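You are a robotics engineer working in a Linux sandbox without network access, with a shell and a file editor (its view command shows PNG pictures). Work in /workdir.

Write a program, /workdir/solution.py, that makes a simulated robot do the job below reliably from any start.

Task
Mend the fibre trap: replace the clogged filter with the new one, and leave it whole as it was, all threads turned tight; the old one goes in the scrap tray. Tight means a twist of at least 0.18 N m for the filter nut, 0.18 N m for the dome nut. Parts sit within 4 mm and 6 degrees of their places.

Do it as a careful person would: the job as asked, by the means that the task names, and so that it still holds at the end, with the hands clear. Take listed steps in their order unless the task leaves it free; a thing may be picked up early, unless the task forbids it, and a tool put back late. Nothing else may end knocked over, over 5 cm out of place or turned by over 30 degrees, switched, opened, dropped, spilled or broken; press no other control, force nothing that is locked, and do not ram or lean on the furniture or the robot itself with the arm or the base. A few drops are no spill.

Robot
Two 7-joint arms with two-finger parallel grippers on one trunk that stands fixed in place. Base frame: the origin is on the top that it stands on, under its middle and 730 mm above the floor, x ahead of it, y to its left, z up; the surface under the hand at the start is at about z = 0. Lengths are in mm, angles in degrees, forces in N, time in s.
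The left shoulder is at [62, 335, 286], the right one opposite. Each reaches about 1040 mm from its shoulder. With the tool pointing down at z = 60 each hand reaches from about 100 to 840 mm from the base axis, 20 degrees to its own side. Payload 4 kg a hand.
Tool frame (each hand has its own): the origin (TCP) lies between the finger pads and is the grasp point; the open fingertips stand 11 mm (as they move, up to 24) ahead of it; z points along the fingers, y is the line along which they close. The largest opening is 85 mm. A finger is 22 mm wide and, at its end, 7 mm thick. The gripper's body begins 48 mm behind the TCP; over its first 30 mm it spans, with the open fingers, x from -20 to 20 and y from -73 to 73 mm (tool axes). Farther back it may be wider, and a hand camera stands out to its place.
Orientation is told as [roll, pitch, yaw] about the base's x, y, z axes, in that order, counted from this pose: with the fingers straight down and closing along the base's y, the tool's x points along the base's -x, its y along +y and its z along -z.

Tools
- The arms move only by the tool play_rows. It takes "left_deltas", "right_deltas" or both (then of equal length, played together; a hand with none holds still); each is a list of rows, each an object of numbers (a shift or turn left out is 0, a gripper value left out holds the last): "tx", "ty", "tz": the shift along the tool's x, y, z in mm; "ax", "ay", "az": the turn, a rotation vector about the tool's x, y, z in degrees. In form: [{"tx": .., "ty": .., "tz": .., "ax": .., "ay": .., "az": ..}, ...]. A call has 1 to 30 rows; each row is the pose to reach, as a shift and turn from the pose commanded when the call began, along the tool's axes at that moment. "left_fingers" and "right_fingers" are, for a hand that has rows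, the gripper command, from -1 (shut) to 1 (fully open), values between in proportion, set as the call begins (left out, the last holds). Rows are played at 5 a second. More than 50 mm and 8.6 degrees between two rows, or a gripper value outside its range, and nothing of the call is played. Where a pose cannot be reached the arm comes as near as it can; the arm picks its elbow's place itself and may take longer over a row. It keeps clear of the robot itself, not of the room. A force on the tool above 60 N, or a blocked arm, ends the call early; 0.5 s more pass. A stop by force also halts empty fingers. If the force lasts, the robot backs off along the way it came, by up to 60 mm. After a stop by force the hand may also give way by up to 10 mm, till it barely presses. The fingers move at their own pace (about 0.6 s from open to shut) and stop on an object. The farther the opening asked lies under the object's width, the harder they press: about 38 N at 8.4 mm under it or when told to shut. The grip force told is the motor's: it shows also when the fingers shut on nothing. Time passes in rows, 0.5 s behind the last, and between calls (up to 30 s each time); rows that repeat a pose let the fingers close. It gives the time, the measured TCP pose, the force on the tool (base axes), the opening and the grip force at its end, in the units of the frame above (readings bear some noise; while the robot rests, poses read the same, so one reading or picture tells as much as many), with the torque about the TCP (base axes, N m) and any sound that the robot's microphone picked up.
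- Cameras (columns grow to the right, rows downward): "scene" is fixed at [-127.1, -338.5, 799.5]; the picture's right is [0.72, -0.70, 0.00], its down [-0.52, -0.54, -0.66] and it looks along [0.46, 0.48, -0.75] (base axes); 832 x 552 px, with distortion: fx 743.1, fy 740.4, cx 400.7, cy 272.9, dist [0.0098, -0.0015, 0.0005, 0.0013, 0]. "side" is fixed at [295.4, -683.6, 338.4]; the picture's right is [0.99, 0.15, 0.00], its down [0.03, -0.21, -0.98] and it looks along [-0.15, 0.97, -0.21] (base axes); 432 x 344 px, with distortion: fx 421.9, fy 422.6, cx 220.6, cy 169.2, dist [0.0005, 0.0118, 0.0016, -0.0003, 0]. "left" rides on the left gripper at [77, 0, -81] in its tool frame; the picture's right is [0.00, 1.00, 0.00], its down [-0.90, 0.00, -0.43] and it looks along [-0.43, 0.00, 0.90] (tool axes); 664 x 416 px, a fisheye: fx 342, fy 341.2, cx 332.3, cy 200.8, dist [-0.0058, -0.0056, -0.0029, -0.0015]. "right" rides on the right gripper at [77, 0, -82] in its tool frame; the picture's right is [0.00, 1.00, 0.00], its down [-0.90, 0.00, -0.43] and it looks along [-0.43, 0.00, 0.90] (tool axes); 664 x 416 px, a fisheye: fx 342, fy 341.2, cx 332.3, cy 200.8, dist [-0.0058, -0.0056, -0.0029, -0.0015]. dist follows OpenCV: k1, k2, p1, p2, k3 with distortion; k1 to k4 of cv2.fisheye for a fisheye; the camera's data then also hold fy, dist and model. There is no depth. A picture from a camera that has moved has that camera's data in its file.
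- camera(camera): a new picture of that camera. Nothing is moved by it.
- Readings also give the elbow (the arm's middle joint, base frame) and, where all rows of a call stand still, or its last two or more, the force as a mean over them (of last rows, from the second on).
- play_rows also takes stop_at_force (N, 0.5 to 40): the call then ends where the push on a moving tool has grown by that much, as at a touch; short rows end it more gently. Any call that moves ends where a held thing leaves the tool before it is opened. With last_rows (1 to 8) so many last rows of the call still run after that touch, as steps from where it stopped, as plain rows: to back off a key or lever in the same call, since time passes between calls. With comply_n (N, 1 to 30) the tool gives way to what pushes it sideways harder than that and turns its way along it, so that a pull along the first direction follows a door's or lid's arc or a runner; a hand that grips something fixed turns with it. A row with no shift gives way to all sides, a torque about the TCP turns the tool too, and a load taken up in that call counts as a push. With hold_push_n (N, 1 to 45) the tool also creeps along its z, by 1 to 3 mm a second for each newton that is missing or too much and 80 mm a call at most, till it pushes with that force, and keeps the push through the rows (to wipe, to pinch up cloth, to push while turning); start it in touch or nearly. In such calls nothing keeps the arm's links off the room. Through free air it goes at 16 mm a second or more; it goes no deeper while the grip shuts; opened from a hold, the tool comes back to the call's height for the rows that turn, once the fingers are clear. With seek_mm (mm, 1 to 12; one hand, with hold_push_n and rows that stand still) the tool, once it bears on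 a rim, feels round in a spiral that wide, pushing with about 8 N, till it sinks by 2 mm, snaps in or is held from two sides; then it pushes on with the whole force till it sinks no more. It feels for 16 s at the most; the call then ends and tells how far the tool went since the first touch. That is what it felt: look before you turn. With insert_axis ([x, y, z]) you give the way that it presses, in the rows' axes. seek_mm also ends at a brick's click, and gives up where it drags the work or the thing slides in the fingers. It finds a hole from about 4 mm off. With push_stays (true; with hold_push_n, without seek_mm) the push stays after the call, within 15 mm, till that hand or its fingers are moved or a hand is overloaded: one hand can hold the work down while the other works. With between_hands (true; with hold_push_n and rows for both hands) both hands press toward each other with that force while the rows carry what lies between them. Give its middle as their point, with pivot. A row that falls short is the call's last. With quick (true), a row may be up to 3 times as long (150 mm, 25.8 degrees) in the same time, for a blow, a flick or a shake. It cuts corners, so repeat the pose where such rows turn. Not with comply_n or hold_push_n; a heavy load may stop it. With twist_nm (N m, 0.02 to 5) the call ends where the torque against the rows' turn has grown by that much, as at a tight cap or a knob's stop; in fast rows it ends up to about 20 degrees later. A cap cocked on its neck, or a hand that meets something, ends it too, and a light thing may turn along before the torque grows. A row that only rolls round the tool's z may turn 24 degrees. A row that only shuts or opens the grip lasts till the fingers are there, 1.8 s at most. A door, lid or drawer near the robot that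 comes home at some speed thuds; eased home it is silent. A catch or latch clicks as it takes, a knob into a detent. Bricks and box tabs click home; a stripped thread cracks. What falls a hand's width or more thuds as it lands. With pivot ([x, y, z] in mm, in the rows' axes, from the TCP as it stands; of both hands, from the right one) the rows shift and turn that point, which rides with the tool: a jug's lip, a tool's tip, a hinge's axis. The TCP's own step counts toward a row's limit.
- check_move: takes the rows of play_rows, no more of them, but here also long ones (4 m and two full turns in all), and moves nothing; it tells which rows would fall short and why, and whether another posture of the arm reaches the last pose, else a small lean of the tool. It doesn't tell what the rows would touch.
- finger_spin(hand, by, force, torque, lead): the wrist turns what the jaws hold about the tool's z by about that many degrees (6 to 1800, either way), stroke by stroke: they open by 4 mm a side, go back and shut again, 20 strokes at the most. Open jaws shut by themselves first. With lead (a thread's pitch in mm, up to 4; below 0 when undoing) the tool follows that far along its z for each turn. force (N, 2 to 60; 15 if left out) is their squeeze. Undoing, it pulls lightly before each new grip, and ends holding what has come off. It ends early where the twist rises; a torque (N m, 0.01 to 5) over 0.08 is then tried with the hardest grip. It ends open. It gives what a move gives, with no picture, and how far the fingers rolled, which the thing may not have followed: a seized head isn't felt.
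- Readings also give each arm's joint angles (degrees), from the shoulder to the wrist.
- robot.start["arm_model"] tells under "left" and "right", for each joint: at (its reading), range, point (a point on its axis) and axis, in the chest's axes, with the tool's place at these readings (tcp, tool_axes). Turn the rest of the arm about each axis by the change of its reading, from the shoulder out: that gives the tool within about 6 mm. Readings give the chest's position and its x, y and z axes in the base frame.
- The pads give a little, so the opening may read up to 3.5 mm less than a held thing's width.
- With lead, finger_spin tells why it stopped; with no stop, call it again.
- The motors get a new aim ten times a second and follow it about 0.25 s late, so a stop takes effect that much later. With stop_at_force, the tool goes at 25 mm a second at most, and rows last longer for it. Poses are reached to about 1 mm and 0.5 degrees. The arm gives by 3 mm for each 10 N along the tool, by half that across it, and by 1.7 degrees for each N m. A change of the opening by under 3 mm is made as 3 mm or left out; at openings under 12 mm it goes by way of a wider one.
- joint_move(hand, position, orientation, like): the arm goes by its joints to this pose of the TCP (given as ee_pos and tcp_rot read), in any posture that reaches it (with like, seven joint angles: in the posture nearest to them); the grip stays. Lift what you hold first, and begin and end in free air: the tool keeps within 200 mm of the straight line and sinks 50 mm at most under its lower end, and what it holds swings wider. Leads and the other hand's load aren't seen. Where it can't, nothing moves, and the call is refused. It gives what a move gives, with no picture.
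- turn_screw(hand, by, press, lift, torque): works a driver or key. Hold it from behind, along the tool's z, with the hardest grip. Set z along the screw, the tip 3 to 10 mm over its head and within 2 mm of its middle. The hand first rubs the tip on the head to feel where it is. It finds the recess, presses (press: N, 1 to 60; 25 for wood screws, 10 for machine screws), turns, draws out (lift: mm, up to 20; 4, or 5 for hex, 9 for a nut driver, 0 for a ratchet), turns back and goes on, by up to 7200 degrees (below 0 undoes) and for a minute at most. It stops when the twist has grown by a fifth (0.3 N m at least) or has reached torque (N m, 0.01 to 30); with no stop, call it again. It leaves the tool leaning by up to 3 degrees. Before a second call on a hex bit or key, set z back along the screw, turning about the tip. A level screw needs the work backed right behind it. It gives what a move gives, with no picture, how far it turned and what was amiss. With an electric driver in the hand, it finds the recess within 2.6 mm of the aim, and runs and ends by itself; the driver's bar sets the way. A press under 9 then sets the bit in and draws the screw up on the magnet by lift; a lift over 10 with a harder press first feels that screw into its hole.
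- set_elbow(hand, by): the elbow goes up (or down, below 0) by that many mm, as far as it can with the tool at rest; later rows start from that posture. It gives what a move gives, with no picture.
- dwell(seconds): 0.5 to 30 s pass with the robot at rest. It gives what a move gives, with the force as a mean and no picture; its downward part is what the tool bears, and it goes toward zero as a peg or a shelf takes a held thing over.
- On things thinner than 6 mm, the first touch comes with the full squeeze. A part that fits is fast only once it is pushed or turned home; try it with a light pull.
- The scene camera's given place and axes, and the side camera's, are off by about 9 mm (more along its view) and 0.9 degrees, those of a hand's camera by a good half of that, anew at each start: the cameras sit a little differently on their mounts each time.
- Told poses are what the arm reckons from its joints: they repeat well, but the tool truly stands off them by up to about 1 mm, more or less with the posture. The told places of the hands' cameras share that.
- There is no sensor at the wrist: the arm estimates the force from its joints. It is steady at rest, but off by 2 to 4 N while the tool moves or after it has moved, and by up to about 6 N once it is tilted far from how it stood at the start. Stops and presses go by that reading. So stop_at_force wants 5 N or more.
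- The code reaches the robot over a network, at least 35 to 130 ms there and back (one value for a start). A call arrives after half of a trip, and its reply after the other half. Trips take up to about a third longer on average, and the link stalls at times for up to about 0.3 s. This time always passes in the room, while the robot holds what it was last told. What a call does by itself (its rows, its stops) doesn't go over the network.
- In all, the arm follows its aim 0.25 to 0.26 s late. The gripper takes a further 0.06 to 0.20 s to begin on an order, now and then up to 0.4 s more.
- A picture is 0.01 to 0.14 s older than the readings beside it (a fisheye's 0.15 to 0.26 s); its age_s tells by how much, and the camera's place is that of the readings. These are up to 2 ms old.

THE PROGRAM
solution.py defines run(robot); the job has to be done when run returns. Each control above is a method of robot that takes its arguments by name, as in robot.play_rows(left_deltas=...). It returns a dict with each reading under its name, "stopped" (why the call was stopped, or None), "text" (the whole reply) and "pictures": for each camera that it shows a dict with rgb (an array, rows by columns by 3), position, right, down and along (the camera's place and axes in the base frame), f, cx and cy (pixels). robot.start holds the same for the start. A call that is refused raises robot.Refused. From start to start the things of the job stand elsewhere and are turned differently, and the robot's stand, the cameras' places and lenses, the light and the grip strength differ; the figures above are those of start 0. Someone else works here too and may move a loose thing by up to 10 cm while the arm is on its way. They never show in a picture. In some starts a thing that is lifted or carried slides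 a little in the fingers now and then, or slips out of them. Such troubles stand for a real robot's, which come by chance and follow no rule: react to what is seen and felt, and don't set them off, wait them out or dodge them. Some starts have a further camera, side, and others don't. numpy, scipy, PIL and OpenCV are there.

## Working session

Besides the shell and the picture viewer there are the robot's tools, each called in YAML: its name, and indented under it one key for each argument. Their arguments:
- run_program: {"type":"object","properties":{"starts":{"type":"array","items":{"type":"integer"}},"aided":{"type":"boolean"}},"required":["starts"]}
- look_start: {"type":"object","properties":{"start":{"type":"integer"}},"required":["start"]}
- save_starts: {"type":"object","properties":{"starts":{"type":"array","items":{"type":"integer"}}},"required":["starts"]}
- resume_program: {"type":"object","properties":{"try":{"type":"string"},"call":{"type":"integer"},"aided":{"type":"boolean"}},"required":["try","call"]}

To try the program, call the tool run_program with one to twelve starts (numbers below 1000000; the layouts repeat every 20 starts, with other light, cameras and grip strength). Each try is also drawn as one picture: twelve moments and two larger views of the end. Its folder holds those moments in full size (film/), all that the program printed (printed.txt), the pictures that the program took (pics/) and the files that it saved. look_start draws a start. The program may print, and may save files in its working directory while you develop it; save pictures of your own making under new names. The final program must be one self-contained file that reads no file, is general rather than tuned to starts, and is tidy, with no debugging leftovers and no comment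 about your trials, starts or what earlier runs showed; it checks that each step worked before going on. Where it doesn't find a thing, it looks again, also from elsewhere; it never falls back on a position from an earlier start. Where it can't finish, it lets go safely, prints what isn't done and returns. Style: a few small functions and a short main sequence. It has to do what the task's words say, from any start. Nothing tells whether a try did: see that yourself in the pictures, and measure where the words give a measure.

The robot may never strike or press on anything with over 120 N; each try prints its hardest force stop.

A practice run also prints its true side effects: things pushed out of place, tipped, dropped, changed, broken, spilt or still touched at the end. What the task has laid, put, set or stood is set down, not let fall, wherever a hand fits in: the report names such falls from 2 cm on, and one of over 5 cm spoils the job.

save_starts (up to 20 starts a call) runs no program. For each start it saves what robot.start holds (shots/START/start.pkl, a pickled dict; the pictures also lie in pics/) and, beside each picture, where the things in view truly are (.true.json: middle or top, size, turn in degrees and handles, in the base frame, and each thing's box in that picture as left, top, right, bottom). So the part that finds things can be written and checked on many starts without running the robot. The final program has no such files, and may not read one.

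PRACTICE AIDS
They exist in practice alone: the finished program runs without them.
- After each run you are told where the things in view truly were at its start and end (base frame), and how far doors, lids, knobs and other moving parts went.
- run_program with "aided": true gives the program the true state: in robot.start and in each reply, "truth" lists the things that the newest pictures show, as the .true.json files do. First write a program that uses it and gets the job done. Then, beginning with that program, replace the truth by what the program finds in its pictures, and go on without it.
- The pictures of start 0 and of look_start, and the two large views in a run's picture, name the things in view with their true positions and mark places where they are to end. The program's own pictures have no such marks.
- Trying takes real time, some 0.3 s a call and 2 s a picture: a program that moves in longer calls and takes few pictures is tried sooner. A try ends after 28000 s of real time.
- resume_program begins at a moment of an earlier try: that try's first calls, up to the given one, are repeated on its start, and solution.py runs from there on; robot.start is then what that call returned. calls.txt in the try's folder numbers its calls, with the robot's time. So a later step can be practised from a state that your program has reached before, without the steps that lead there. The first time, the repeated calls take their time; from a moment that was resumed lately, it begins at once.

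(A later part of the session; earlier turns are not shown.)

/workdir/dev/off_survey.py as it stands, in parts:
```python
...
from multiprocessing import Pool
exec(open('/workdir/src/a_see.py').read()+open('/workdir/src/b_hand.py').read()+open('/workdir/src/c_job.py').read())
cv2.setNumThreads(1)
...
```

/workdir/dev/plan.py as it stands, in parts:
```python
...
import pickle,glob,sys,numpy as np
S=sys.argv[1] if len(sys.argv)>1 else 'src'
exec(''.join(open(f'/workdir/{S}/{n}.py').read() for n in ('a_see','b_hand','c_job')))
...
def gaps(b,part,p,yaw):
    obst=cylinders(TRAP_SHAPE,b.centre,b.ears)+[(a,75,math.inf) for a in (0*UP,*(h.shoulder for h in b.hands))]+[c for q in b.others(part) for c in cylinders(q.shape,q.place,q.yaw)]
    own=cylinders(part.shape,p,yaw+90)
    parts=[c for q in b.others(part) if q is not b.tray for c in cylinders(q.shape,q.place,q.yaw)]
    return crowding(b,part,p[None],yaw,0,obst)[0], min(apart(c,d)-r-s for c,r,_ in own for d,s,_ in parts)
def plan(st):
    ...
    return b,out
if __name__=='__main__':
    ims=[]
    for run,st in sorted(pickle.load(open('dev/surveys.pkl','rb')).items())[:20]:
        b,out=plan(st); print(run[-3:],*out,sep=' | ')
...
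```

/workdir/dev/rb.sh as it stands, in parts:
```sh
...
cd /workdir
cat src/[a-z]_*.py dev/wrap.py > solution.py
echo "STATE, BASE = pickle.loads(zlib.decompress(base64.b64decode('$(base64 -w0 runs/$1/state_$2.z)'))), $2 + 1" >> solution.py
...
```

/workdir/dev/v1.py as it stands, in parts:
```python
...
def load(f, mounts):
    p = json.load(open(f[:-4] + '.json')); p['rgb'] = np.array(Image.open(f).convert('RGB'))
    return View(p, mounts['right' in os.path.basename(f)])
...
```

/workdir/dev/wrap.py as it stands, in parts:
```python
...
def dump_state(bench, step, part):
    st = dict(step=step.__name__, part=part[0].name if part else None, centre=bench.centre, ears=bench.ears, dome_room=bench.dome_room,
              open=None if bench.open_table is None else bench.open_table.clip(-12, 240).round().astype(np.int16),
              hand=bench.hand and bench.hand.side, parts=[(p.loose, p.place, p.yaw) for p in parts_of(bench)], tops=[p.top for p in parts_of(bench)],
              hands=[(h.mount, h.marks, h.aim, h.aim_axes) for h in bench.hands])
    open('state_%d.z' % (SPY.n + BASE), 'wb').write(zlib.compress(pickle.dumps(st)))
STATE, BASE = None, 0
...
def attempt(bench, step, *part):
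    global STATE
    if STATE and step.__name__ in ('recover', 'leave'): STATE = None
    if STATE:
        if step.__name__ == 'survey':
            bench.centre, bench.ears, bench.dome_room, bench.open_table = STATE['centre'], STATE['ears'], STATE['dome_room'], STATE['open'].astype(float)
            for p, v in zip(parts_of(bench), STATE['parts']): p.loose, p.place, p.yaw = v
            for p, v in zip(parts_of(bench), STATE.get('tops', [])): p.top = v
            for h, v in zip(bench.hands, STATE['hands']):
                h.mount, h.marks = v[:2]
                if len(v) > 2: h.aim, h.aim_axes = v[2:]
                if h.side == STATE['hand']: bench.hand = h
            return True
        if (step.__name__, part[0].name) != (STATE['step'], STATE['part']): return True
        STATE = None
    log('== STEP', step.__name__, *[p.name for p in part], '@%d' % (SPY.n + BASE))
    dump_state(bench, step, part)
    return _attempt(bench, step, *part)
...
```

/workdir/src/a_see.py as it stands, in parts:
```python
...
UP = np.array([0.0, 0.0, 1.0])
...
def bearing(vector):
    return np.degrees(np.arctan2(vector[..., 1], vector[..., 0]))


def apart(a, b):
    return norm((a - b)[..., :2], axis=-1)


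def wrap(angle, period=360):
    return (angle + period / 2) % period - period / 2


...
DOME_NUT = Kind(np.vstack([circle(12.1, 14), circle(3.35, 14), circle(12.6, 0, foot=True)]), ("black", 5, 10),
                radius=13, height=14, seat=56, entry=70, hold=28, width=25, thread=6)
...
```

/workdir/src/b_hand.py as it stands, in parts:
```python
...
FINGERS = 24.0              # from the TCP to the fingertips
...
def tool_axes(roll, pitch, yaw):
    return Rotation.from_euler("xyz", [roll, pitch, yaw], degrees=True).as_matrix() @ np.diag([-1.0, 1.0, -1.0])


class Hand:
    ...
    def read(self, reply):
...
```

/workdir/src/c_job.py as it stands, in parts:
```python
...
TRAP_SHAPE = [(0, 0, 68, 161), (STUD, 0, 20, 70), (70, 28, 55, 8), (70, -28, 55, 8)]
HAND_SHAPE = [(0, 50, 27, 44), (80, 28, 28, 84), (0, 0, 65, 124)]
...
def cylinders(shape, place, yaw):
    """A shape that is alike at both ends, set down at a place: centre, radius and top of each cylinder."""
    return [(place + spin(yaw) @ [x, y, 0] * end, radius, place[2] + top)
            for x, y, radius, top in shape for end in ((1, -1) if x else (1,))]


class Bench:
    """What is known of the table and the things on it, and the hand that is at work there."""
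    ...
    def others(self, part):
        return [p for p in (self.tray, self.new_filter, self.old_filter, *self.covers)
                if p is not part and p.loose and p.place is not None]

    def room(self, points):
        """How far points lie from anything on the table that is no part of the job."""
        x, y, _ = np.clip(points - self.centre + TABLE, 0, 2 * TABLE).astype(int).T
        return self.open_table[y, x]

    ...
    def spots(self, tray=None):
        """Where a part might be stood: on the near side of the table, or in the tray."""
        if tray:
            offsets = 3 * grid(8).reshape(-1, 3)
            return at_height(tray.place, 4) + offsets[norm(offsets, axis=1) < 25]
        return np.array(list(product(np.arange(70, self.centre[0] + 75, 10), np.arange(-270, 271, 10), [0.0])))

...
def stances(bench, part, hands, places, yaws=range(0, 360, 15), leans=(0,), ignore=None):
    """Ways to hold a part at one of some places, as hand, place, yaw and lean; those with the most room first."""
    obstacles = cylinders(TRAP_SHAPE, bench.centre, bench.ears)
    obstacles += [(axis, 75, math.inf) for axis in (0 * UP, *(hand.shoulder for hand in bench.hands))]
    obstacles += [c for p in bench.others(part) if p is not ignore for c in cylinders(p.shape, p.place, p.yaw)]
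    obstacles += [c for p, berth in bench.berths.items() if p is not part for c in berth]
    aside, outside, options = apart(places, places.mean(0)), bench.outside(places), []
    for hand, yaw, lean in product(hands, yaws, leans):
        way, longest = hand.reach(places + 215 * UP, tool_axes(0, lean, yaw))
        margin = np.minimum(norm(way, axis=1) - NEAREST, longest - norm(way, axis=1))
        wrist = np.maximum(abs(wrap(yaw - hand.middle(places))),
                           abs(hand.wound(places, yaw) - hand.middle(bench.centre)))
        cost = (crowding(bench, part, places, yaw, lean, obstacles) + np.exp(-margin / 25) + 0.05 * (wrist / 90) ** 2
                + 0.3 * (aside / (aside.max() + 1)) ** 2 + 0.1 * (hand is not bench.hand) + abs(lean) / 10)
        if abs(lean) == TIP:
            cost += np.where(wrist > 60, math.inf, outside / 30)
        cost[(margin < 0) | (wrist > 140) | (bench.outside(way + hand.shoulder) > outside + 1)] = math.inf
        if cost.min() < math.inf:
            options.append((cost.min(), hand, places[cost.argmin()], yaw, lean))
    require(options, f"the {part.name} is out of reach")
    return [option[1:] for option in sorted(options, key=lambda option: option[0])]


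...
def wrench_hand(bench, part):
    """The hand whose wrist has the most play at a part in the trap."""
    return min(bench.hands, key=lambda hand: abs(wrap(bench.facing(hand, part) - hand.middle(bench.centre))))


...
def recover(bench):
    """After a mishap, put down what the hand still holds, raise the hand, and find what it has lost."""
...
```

View /workdir/dev/m.png

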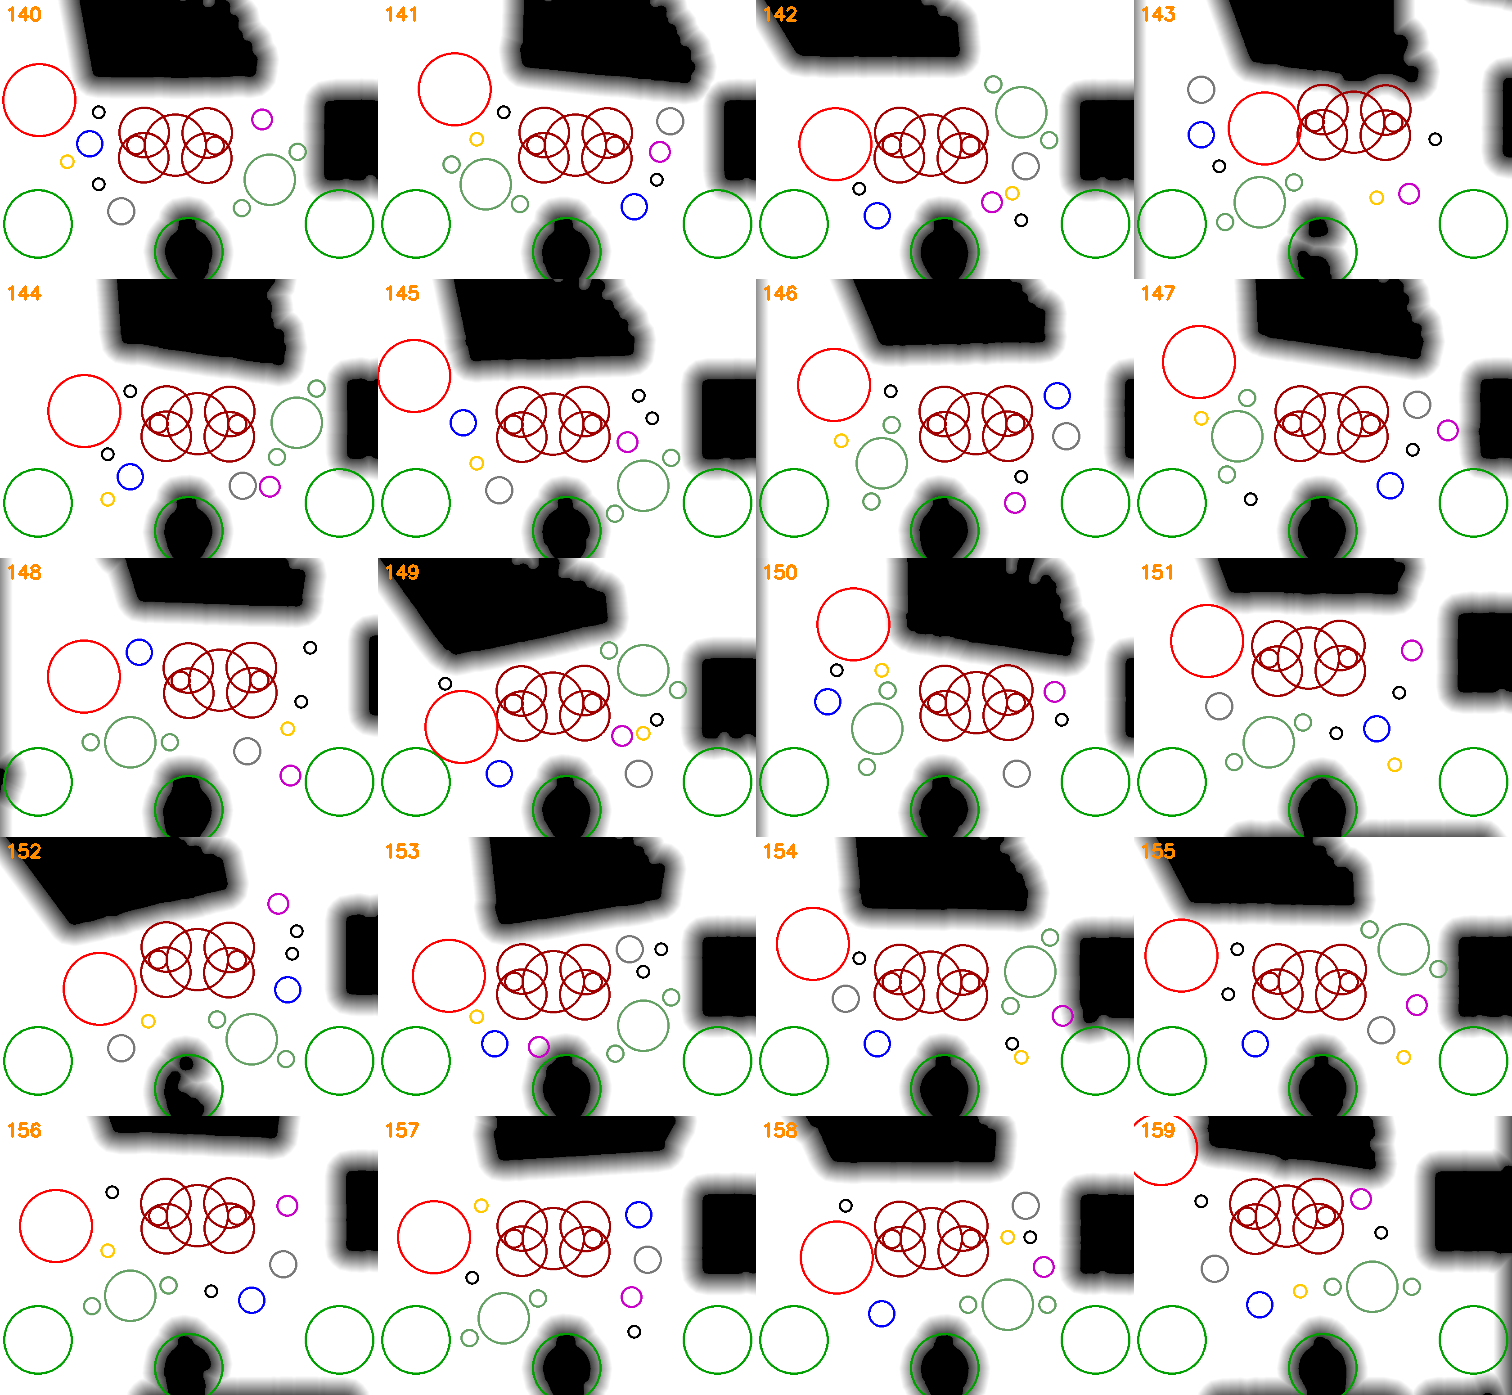

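```bash
cd /workdir && cat > dev/plan2.py <<'E'
import sys
exec(open('dev/plan.py').read().split("if __name__")[0].replace("S=sys.argv[1] if len(sys.argv)>1 else 'src'","S='src'"))
def mingap(b,part,p,yaw):
    obst=cylinders(TRAP_SHAPE,b.centre,b.ears)+[c for q in b.others(part) for c in cylinders(q.shape,q.place,q.yaw)]
    kind,axes=part.kind,tool_axes(0,0,yaw)
    shape=[(axes@[x,y*s,-z]+(kind.hold-FINGERS)*UP,r) for s in (-1,1) for x,y,r,z in HAND_SHAPE+[(0,kind.width/2+14,14,0)]]+[(c,r) for c,r,_ in cylinders(part.shape,0*UP,yaw+90)]
    g=[]
    for foot,r in shape:
        g.append(b.room((p+foot)[None])[0]-r); g+=[apart(p+foot,c)-r-s for c,s,top in obst if top>foot[2]-8]
    return min(g)
def variant(far,which):
    Bench.spots=lambda self,tray=None: np.array(list(product(np.arange(70,self.centre[0]+far,10),np.arange(-270,271,10),[0.0])))
    res=[];cs=[]
    for run,st in sorted(pickle.load(open('dev/surveys.pkl','rb')).items())[:20]:
        b=Bench(R); b.centre,b.ears,b.open_table=st['centre'],st['ears'],st['open']; b.tray.place,b.tray.yaw=st['tray']; b.new_filter.place=st['new']; b.hand=b.hands[1]
        if b.centre[0]>260: continue
        for part in (b.dome,b.sleeve,b.lid)[:which]:
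            _,place,yaw,_=stances(b,part,b.hands,b.spots())[0]; b.berths[part]=cylinders(part.shape,place,yaw+90)
        G=[];C=[]
        for part in b.covers:
            b.berths.pop(part,None)
            h,p,yaw,_=stances(b,part,[wrench_hand(b,part)] if part.kind is DOME_NUT else b.hands,b.spots())[0]; b.hand=h
            G.append(mingap(b,part,p,yaw)); C.append(gaps(b,part,p,yaw)[0]); part.loose,part.place,part.yaw=True,p,yaw+90
        res.append('%s:%d%s'%(run[-2:],min(G),'nndflS'[int(np.argmin(G))])); cs.append(max(C))
    print(far,which,*res,'| worst cost %.1f mean %.2f'%(max(cs),np.mean(cs)),flush=True)
for w in (1,2,3): variant(int(sys.argv[1]),w)
E
(python3 dev/plan2.py 75 > /tmp/a.txt &  python3 dev/plan2.py 150 > /tmp/b.txt; wait); cat /tmp/a.txt /tmp/b.txt
```

```text
75 1 40:9S 41:20l 42:8l 44:8S 45:12S 46:11S 47:21l 49:4S 50:13S 53:2l 54:8S 55:16S | worst cost 2.5 mean 1.49
75 2 40:7l 41:11l 42:8l 44:9f 45:13l 46:10l 47:18l 49:4n 50:14f 53:5l 54:11l 55:8l | worst cost 3.1 mean 1.88
75 3 40:14n 41:20l 42:9f 44:2n 45:16n 46:16f 47:8f 49:4n 50:14f 53:15f 54:9f 55:23n | worst cost 2.9 mean 1.59
150 1 40:19S 41:8S 42:9S 44:11l 45:12S 46:8S 47:21l 49:4S 50:13S 53:2l 54:8S 55:12S | worst cost 2.4 mean 1.41
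150 2 40:14l 41:11l 42:8l 44:16n 45:15f 46:12f 47:18l 49:4n 50:11n 53:8l 54:11l 55:22l | worst cost 3.4 mean 1.69
150 3 40:11n 41:16f 42:19n 44:11l 45:16n 46:12f 47:12f 49:4n 50:11n 53:9n 54:9f 55:25f | worst cost 2.8 mean 1.53
```

```bash
cd /workdir && python3 - <<'E'
def sub(path,old,new):
    s=open(path).read(); assert s.count(old)==1,(old,s.count(old)); open(path,'w').write(s.replace(old,new))
sub('src/c_job.py',"np.arange(70, self.centre[0] + 75, 10)","np.arange(70, 391, 10)")
sub('dev/wrap.py',"dome_room=bench.dome_room,","berths={p.name: c for p, c in bench.berths.items()},")
sub('dev/wrap.py',"""bench.centre, bench.ears, bench.dome_room, bench.open_table = STATE['centre'], STATE['ears'], STATE['dome_room'], STATE['open'].astype(float)""",
"""bench.centre, bench.ears, bench.open_table = STATE['centre'], STATE['ears'], STATE['open'].astype(float)
            bench.berths = {p: STATE['berths'][p.name] for p in bench.covers if p.name in STATE.get('berths', {})}""")
E
python3 dev/plan.py; cat dev/rb.sh; python3 - <<'E'
exec(''.join(open(f'/workdir/src/{n}.py').read() for n in ('a_see','b_hand')))
for r in ([0,0,170],[16.8,0,-90],[0,-40,250],[-20,20,30]):
    print(r, Rotation.from_matrix(tool_axes(*r) @ tool_axes(0,0,0)).as_euler('xyz',degrees=True).round(2), bearing(-tool_axes(*r)[:,0]).round(2))
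E
```

```text
140 | r(390,-240) c0.7 g 87 | l(340,-220) c1.6 g 27 | l(160,-180) c0.2 g 57 | r(150, 200) c0.8 g290 | r( 90, 150) c0.4 g 35 | r(240, 220) c0.2 g 49
141 | r(310, 140) c0.7 g323 | l(160,-200) c1.1 g 27 | r(160, 190) c0.3 g 89 | r(260, 200) c1.3 g 30 | l(290,-230) c0.7 g 20 | l(100,-150) c0.3 g 36
142 | r(350, 190) c0.8 g345 | l(270,-180) c0.2 g141 | l(390,-160) c0.1 g 40 | l( 70,-170) c0.7 g 39 | l(180,-180) c0.3 g 48 | r(100, 150) c0.3 g205
143 | r(320, 260) c0.2 g456 | l(250,-250) c0.3 g 98 | r(110, 140) c0.4 g172 | l(120,-120) c0.6 g 37 | l(390, 270) c0.2 g 28 | r(240, 260) c0.3 g 38
144 | r(330, 140) c1.5 g360 | l(100,-120) c1.7 g 24 | l(240,-240) c0.4 g 28 | r(170, 180) c0.9 g137 | l(390, 270) c0.3 g101 | r(110, 140) c0.3 g 29
145 | r(300,-160) c0.3 g 71 | l(250,-190) c0.9 g 32 | l(100,-170) c0.7 g 24 | r(390,-240) c0.7 g 93 | r( 90, 150) c0.4 g216 | r(230, 230) c0.1 g103
146 | r(320, 100) c0.7 g328 | l(120,-170) c1.7 g 23 | r(160, 150) c0.2 g 48 | r(210, 270) c1.3 g 60 | l(210,-270) c0.6 g 92 | l(300,-250) c0.2 g 34
147 | r( 70, 160) c0.6 g429 | l(180,-200) c0.6 g 54 | r(210, 190) c0.3 g 45 | r(340, 120) c1.8 g 33 | l(280,-210) c0.6 g 37 | l(100,-150) c0.3 g 52
148 | r(360,-270) c0.2 g252 | l(240,-250) c0.3 g 95 | r(150, 130) c0.1 g238 | l(180,-220) c0.7 g 40 | l(130,-130) c0.4 g 59 | r(350, 110) c0.4 g116
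149 | r(280, 270) c2.8 g374 | l(100,-160) c0.4 g 39 | r(390,-210) c0.1 g163 | l(170,-210) c0.8 g 51 | r( 80, 150) c0.6 g191 | l(260,-180) c0.2 g 48
150 | r(320, 140) c1.0 g353 | l(200,-260) c1.3 g 28 | r(160, 150) c0.1 g 45 | r(310,  90) c1.7 g 23 | l( 80,-160) c0.6 g114 | r(260, 230) c0.1 g 43
151 | r(170, -30) c0.4 g214 | l(260,-170) c0.1 g 63 | r(150, 120) c0.1 g 46 | l(100,-160) c0.2 g120 | r(230, 220) c0.2 g 43 | l(180,-120) c0.1 g 46
152 | r(390,-260) c0.6 g 29 | l(230,-220) c0.2 g138 | l(110,-140) c0.4 g 75 | l(190,-200) c1.1 g 17 | l(310,-230) c0.3 g 38 | r(100, 140) c0.4 g164
153 | r(300,-150) c1.0 g262 | l( 70,-160) c0.6 g188 | l(190,-180) c0.3 g 40 | l(330,-210) c1.5 g 40 | l(390, 270) c0.2 g312 | r(110, 160) c0.5 g 48
154 | r(290, 190) c1.4 g434 | l(100,-150) c0.4 g 92 | l(260,-190) c0.3 g 43 | l( 70,-170) c1.5 g  9 | r(200, 220) c0.6 g 52 | r(100, 150) c0.3 g 64
155 | r(210, 210) c0.4 g384 | l(270,-180) c0.2 g 54 | l(390,-190) c0.1 g 38 | r(300, 190) c0.8 g 65 | r( 90, 150) c0.4 g 92 | l(120,-140) c0.2 g 44
156 | r(390, 170) c0.1 g354 | l(170, -50) c0.5 g219 | r(160, 130) c0.1 g 64 | r(260, 180) c0.5 g 41 | l(230,-210) c0.1 g 79 | l(150,-140) c0.1 g 48
157 | r(380, 200) c0.5 g374 | l( 80,-150) c0.6 g 42 | l(330,-190) c0.2 g 50 | l(150, -80) c1.1 g 28 | r(190, 210) c0.5 g148 | r(120, 140) c0.2 g 41
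158 | r(370, 210) c0.6 g418 | l(290,-180) c0.3 g 42 | l(140,-140) c0.2 g 37 | l(370, 270) c0.8 g 33 | l(370,-180) c0.2 g 38 | r(120, 140) c0.1 g146
159 | r(300,-130) c0.3 g 52 | l(370, 270) c0.2 g320 | l(180,-110) c0.0 g 52 | r(170,  50) c0.6 g 40 | r(220, 240) c0.2 g110 | r(140, 140) c0.1 g 52
#!/bin/bash
# build for resuming a run at a step: rb.sh RUN CALL [extra.py]
cd /workdir
cat src/[a-z]_*.py dev/wrap.py > solution.py
echo "STATE, BASE = pickle.loads(zlib.decompress(base64.b64decode('$(base64 -w0 runs/$1/state_$2.z)'))), $2 + 1" >> solution.py
[ -n "$3" ] && cat $3 >> solution.py
python3 -m py_compile solution.py
[0, 0, 170] [  0.   0. 170.] 170.0
[16.8, 0, -90] [ 16.8   0.  -90. ] -90.0
[0, -40, 250] [   0.  -40. -110.] -110.0
[-20, 20, 30] [-20.  20.  30.] 30.0
```

View /workdir/dev/m.png

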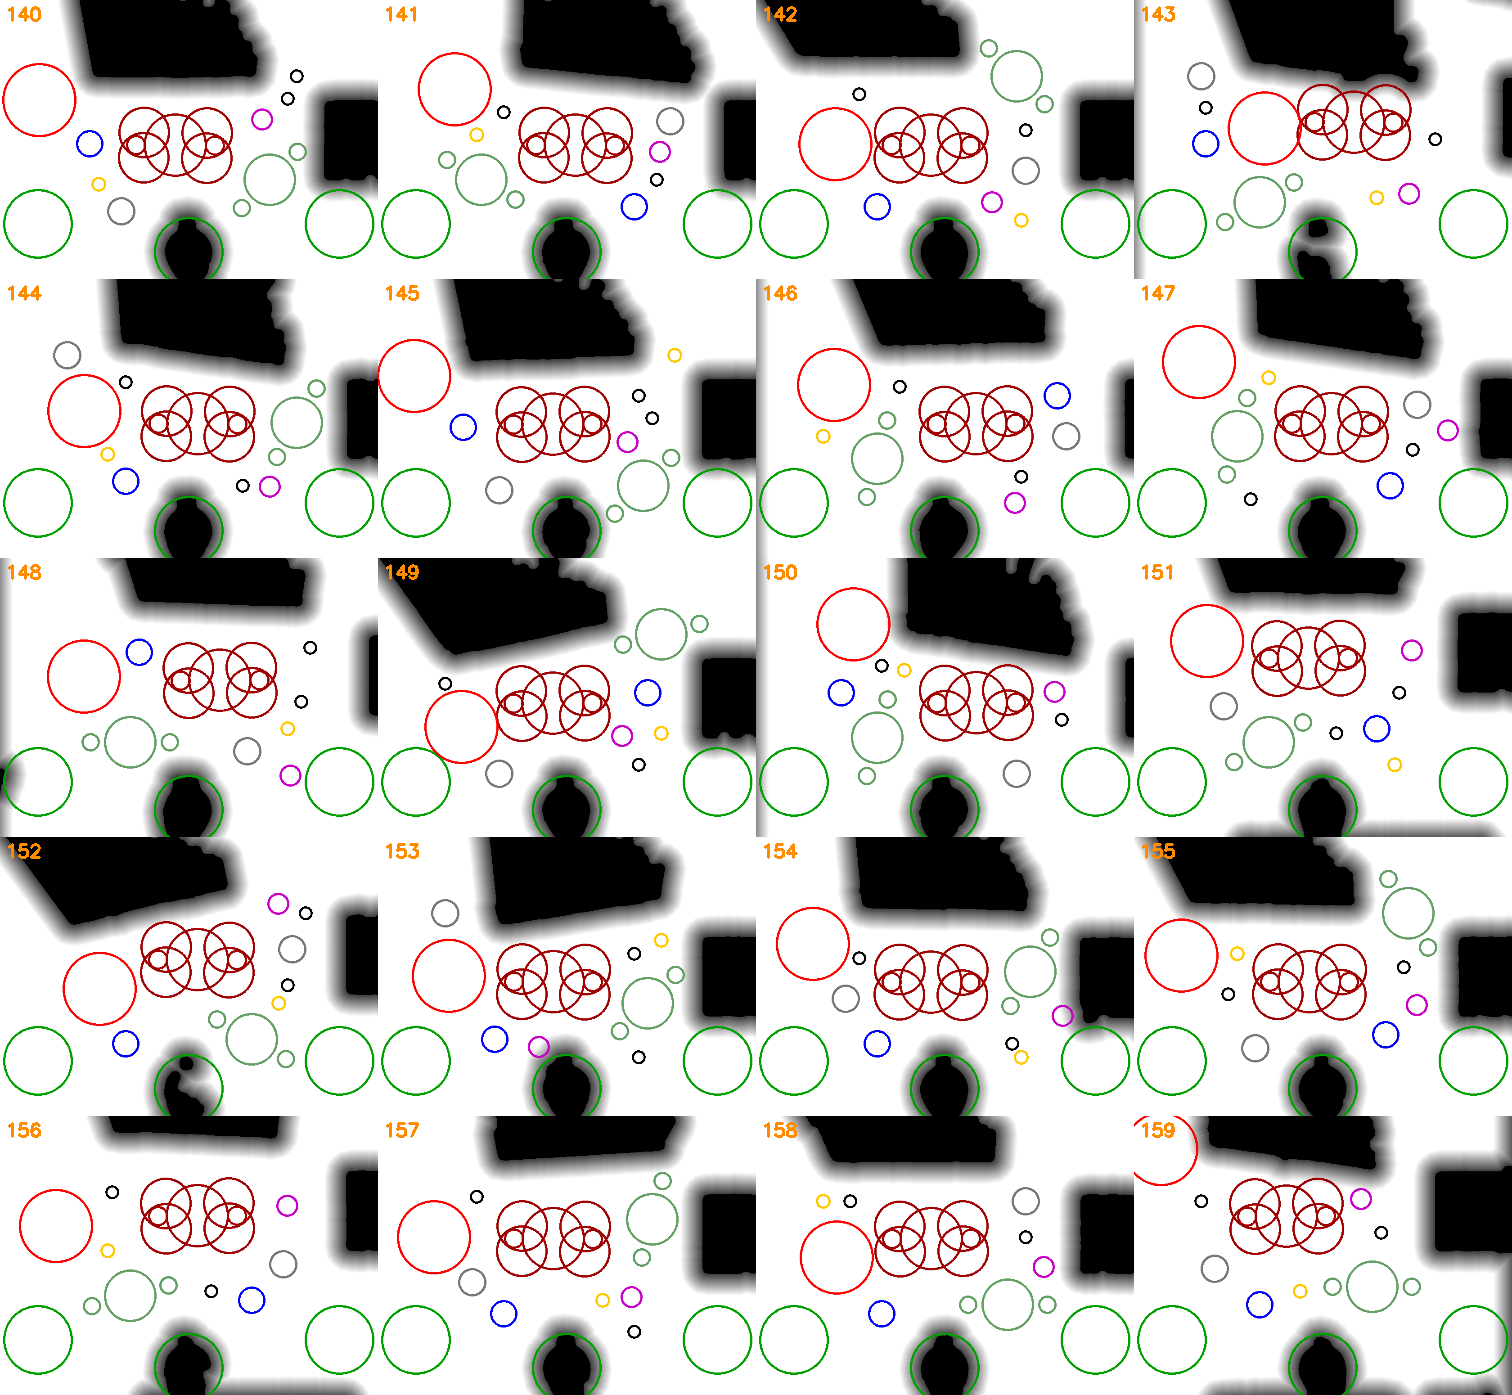

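```bash
cd /workdir && rm -rf dev/src_try && cp -r src dev/src_try && python3 - <<'E'
p='dev/src_try/c_job.py'; s=open(p).read()
old="""    obstacles += [c for p, berth in bench.berths.items() if p is not part for c in berth]
"""
new="""    obstacles += [(centre, radius, 0 if part.kind.thread else top)
                  for p, berth in bench.berths.items() if p is not part for centre, radius, top in berth]
"""
assert old in s; open(p,'w').write(s.replace(old,new))
E
python3 dev/plan.py dev/src_try
```

```text
140 | r(390,-240) c0.7 g 87 | l( 70,-170) c0.5 g189 | l(180,-180) c0.4 g 38 | r(160, 200) c0.7 g288 | r( 90, 150) c0.4 g 43 | r(240, 220) c0.2 g 39
141 | r(290, 150) c0.5 g328 | l(160,-200) c0.9 g 27 | r(160, 190) c0.3 g 67 | r(250, 210) c1.6 g 22 | l(290,-230) c0.7 g 20 | l(100,-150) c0.3 g 36
142 | r(290,-150) c0.2 g150 | l(270,-200) c0.4 g 27 | l(390,-160) c0.1 g 31 | l( 70,-170) c0.7 g 39 | l(180,-180) c0.3 g 50 | r(100, 150) c0.3 g205
143 | r(180, 220) c0.6 g380 | l(250,-250) c0.3 g 98 | r(100, 140) c0.5 g 44 | l(120,-120) c0.6 g 37 | l(390, 270) c0.1 g173 | r(260, 270) c0.1 g 52
144 | r(170, 180) c0.9 g331 | l(100,-120) c1.7 g 24 | l(240,-240) c0.4 g 28 | r( 70, 170) c0.6 g 73 | l(390, 270) c0.3 g195 | r(120, 130) c0.5 g 21
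145 | r(300,-160) c0.3 g 71 | l(250,-200) c0.8 g 38 | l(100,-170) c0.7 g 24 | r(390,-240) c0.7 g 93 | r( 90, 150) c0.4 g216 | r(230, 230) c0.1 g103
146 | r(320, 100) c0.6 g328 | l(120,-170) c1.7 g 23 | r(160, 150) c0.2 g 48 | r(350,-270) c0.6 g223 | l(210,-270) c0.6 g 92 | l(290,-250) c0.5 g 20
147 | r(100, 140) c0.3 g401 | l(180,-200) c0.6 g 54 | r(220, 200) c0.3 g 65 | r( 70, 170) c1.4 g 15 | l(280,-210) c0.6 g 37 | l(100,-150) c0.3 g 52
148 | r(360,-270) c0.2 g252 | l(240,-250) c0.3 g 95 | r(150, 130) c0.1 g238 | l(180,-220) c0.7 g 40 | l(130,-130) c0.4 g 59 | r(350, 110) c0.4 g116
149 | r(310,-120) c0.6 g110 | l(100,-160) c0.4 g 39 | l(390,-200) c0.2 g 44 | l(170,-200) c0.8 g 41 | r( 80, 150) c0.6 g234 | l(250,-180) c0.3 g 39
150 | r( 70, 150) c0.5 g402 | l(320, 110) c0.8 g227 | r(180, 160) c0.3 g 32 | r(290, 180) c0.7 g 40 | l( 80,-160) c0.6 g148 | r(250, 260) c0.2 g 37
151 | r(180, -40) c0.5 g200 | l(250,-180) c0.1 g 70 | r(150, 120) c0.1 g 53 | l(110,-160) c0.1 g111 | r(230, 220) c0.2 g 43 | l(190,-120) c0.1 g 39
152 | r(390,-260) c0.6 g 29 | l(230,-230) c0.1 g136 | l(110,-140) c0.4 g 81 | l(190,-200) c1.0 g 23 | l(310,-230) c0.3 g 38 | r(100, 140) c0.4 g164
153 | r(320,-160) c0.3 g283 | l( 70,-160) c0.5 g188 | l(210,-190) c0.3 g 34 | r(160, 200) c1.8 g117 | l(390, 270) c0.2 g197 | r(100, 160) c0.7 g 29
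154 | r(290, 190) c1.4 g434 | l(100,-150) c0.2 g 92 | l(260,-190) c0.3 g 43 | l( 70,-170) c1.5 g  9 | r(200, 220) c0.6 g 52 | r(100, 150) c0.3 g 64
155 | r(210, 210) c0.4 g384 | l(280,-180) c0.2 g 63 | r(390,-200) c0.1 g 42 | r(300, 190) c0.8 g 65 | r( 90, 150) c0.4 g 92 | l(120,-140) c0.2 g 44
156 | r(390, 170) c0.1 g354 | l(170, -50) c0.4 g219 | r(160, 130) c0.1 g 64 | r(260, 180) c0.5 g 41 | l(230,-210) c0.1 g 79 | l(150,-140) c0.1 g 48
157 | r(380, 200) c0.5 g374 | l( 80,-150) c0.6 g 42 | l(330,-190) c0.2 g 50 | l(150, -80) c1.1 g 28 | r(190, 210) c0.5 g148 | r(120, 140) c0.2 g 41
158 | r(370, 210) c0.6 g418 | l(270,-150) c0.4 g 48 | l(140,-140) c0.2 g 37 | l(310,-200) c0.6 g 37 | l(380,-170) c0.2 g 33 | r(120, 140) c0.1 g146
159 | r(300,-130) c0.2 g 52 | l(370, 270) c0.2 g320 | l(180,-110) c0.0 g 52 | r(170,  50) c0.6 g 40 | r(220, 240) c0.2 g110 | r(140, 140) c0.1 g 52
```

```bash
cd /workdir && cp dev/src_try/c_job.py src/c_job.py && diff -u dev/src_v5/b_hand.py src/b_hand.py; diff -u dev/src_v5/c_job.py src/c_job.py; awk 'length>120' src/*.py; python3 - <<'E'
import pickle,zlib,numpy as np,base64
st=pickle.load(open('dev/surveys.pkl','rb'))['056_start152']
a=lambda x,y: np.array([x,y,0.])
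S=dict(step='remove',part='lid',centre=st['centre'],ears=st['ears'],berths={},open=st['open'].clip(-12,240).round().astype(np.int16),hand='right',
 parts=[(False,None,0.),(True,st['new'],0.),(True,*st['tray']),(True,a(100,140),0.),(True,a(219,-221),0.),(True,a(110,-141),60.),(True,a(301,-231),0.),(False,np.array([*st['centre'][:2],85.]),0.),(False,None,0.)],
 hands=list(zip(st['mounts'],st['marks'])))
open('runs/056_start152/state_514.z','wb').write(zlib.compress(pickle.dumps(S)))
E
cat > dev/u1.py <<'E'
def attempt(bench, step, *part, _a=attempt):
    if step.__name__ == 'remove' and part[0].name == 'lid':
        h = bench.hand
        h.load, h.hang = part[0], np.array([0, 0, 29.5])
        recover(bench)
    if step.__name__ == 'scrap': raise SystemError
    return _a(bench, step, *part)
E
dev/rb.sh 056_start152 514 dev/u1.py
```

```text
--- dev/src_v5/b_hand.py	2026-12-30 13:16:57.867917637 +0000
+++ src/b_hand.py	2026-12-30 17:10:44.267307482 +0000
@@ -99,7 +99,8 @@
 
     def move(self, point, yaw=None, gap=None, step=35.0, **options):
         """Set the fingers, then go straight to a point; False if a touch ended that."""
-        start = np.array([0, math.degrees(math.asin(self.aim_axes[2, 0])), self.wound(self.aim, self.aim_yaw)])
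+        roll, pitch, _ = Rotation.from_matrix(self.aim_axes @ tool_axes(0, 0, 0)).as_euler("xyz", degrees=True)
+        start = np.array([roll, pitch, self.wound(self.aim, self.aim_yaw)])
         turn = np.array([0, self.lean, start[2] if yaw is None else self.wound(point, yaw)]) - start
         count = math.ceil(max(norm(point - self.aim) / step, norm(turn) / 8, 1))
         shares = [0] * (0 if gap is None else 3) + [(k + 1) / count for k in range(count)]
--- dev/src_v5/c_job.py	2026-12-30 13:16:57.867934797 +0000
+++ src/c_job.py	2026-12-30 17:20:30.510408976 +0000
@@ -54,13 +54,13 @@
         self.hand = None
         self.centre, self.ears = np.array([260.0, 0.0, 0.0]), 90.0
         self.open_table = np.zeros(2 * [2 * TABLE + 1])     # the room round each point, the job's things aside
-        self.dome_room = []         # kept free while the dome is on the trap
+        self.berths = {}            # room on the table that is kept free for the large parts
         self.old_filter = Part("clogged filter", OLD_FILTER)
         self.new_filter = Part("new filter", NEW_FILTER, loose=True)
         self.tray = Part("scrap tray", TRAY, loose=True)
-        self.dome = Part("dome", DOME)
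+        self.dome, self.lid, self.sleeve = Part("dome", DOME), Part("lid", LID), Part("sleeve", SLEEVE)
         self.covers = [Part("left dome nut", DOME_NUT, 0), Part("right dome nut", DOME_NUT, 1), self.dome,
-                       Part("filter nut", FILTER_NUT), Part("lid", LID), Part("sleeve", SLEEVE)]
+                       Part("filter nut", FILTER_NUT), self.lid, self.sleeve]
 
     def others(self, part):
         return [p for p in (self.tray, self.new_filter, self.old_filter, *self.covers)
@@ -83,7 +83,7 @@
         if tray:
             offsets = 3 * grid(8).reshape(-1, 3)
             return at_height(tray.place, 4) + offsets[norm(offsets, axis=1) < 25]
-        return np.array(list(product(np.arange(70, self.centre[0] + 75, 10), np.arange(-270, 271, 10), [0.0])))
+        return np.array(list(product(np.arange(70, 391, 10), np.arange(-270, 271, 10), [0.0])))
 
     def seat(self, hand, part):
         return at_height(hand.marks[part.mark], part.kind.seat)
@@ -163,7 +163,8 @@
     obstacles = cylinders(TRAP_SHAPE, bench.centre, bench.ears)
     obstacles += [(axis, 75, math.inf) for axis in (0 * UP, *(hand.shoulder for hand in bench.hands))]
     obstacles += [c for p in bench.others(part) if p is not ignore for c in cylinders(p.shape, p.place, p.yaw)]
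-    obstacles += bench.dome_room if part.kind is DOME_NUT else []
+    obstacles += [(centre, radius, 0 if part.kind.thread else top)
+                  for p, berth in bench.berths.items() if p is not part for centre, radius, top in berth]
     aside, outside, options = apart(places, places.mean(0)), bench.outside(places), []
     for hand, yaw, lean in product(hands, yaws, leans):
         way, longest = hand.reach(places + 215 * UP, tool_axes(0, lean, yaw))
@@ -210,7 +211,7 @@
     taken = [p for p in bench.others(part) if TRAY not in (p.kind, part.kind)]
     found = [seen for view in views for seen in part.sightings(view, near, reach)
              if seen.quality > least and apart(seen.place, bench.centre) > 68
-             and all(apart(seen.place, p.place) > p.kind.radius + part.kind.radius - 4 for p in taken)]
+             and all(apart(seen.place, p.place) > 0.7 * (p.kind.radius + part.kind.radius) for p in taken)]
     if found:
         part.note(max(found, key=lambda seen: seen.quality))
     return bool(found)
@@ -264,8 +265,9 @@
     for centre, radius, _ in known + cylinders(TRAP_SHAPE, bench.centre, bench.ears):
         bare |= apart(bench.centre + grid(TABLE), centre) < radius + 25
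     bench.open_table = distances(distances(~bare) < 12) - 12
-    _, place, yaw, _ = stances(bench, bench.dome, bench.hands, bench.spots())[0]
-    bench.dome_room = cylinders(bench.dome.shape, place, yaw + 90)
+    for part in (bench.dome, bench.sleeve, bench.lid):
+        _, place, yaw, _ = stances(bench, part, bench.hands, bench.spots())[0]
+        bench.berths[part] = cylinders(part.shape, place, yaw + 90)
 
 
 def approach(bench, part, hands, leans=LEANS):
@@ -576,6 +578,7 @@
 
 def remove(bench, part):
     """Take a part off the trap and stand it aside."""
+    bench.berths.pop(part, None)
     if not part.loose:
         hands = [wrench_hand(bench, part)] if part.kind is DOME_NUT else bench.hands
         hand = stances(bench, part, hands, bench.spots())[0][0]
```

resume_program:
  try: "056_start152"
  call: 514

```text
start 152: the program ran to its end; ended at 1241 s after 106 calls; force stops 0; side effects: none; picture: runs/057_start152/film.png
truly, at the start (base frame, mm): new filter middle [414.0, -201.0, 34.0], turned 3.0 degrees; foam sleeve middle [287.0, -20.0, 51.0], turned -90.0 degrees; filter lid middle [287.0, -20.0, 92.0], turned -90.0 degrees; trap dome middle [287.0, -20.0, 106.0], turned -90.0 degrees; filter nut middle [287.0, -20.0, 105.0], turned -90.0 degrees; dome nut middle [287.0, 68.0, 63.0], turned -90.0 degrees; dome nut middle [287.0, -108.0, 63.0], turned -90.0 degrees; scrap tray top [221.0, 202.0, 4.0], turned -29.0 degrees; fibre trap leaflet middle [506.0, 74.0, 133.0], turned -77.0 degrees; clamp bar middle [297.0, -377.0, 21.0], turned 0.0 degrees; scrap tray middle [221.0, 202.0, 15.0], turned -29.0 degrees; clamp bar middle [297.0, -425.0, 21.0], turned 0.0 degrees; strip holder middle [297.0, -443.0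, 9.0], turned -90.0 degrees; heating strip middle [297.0, -470.0, 19.0], turned 0.0 degrees; insulating bar middle [297.0, -512.0, 25.0], turned 0.0 degrees
truly, at the end (base frame, mm): new filter middle [414.0, -201.0, 34.0], turned 3.0 degrees; foam sleeve middle [369.0, -259.0, 35.0], turned -131.0 degrees; filter lid middle [149.0, 80.0, 7.0], turned -172.0 degrees; trap dome middle [110.0, -141.0, 56.0], turned -120.0 degrees; filter nut middle [301.0, -231.0, 7.0], turned 39.0 degrees; dome nut middle [98.0, 140.0, 7.0], turned -68.0 degrees; dome nut middle [219.0, -221.0, 7.0], turned 53.0 degrees; clogged filter middle [288.0, -20.0, 48.0], turned -91.0 degrees; scrap tray top [221.0, 202.0, 4.0], turned -29.0 degrees; clamp bar middle [297.0, -377.0, 21.0], turned 0.0 degrees; clamp bar middle [297.0, -425.0, 21.0], turned 0.0 degrees; strip holder middle [297.0, -443.0, 9.0], turned -90.0 degrees; heating strip middle [297.0, -470.0, 19.0], turned 0.0 degrees; insulating bar middle [297.0, -512.0, 25.0], turned 0.0 degrees; fibre trap leaflet middle [506.0, 74.0, 133.0], turned -77.0 degrees; strip cover middle [412.0, -685.0, 56.0], turned -90.0 degrees
remove: it slipped out of the fingers
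calls 105 t 1241.3 cpu 4
```

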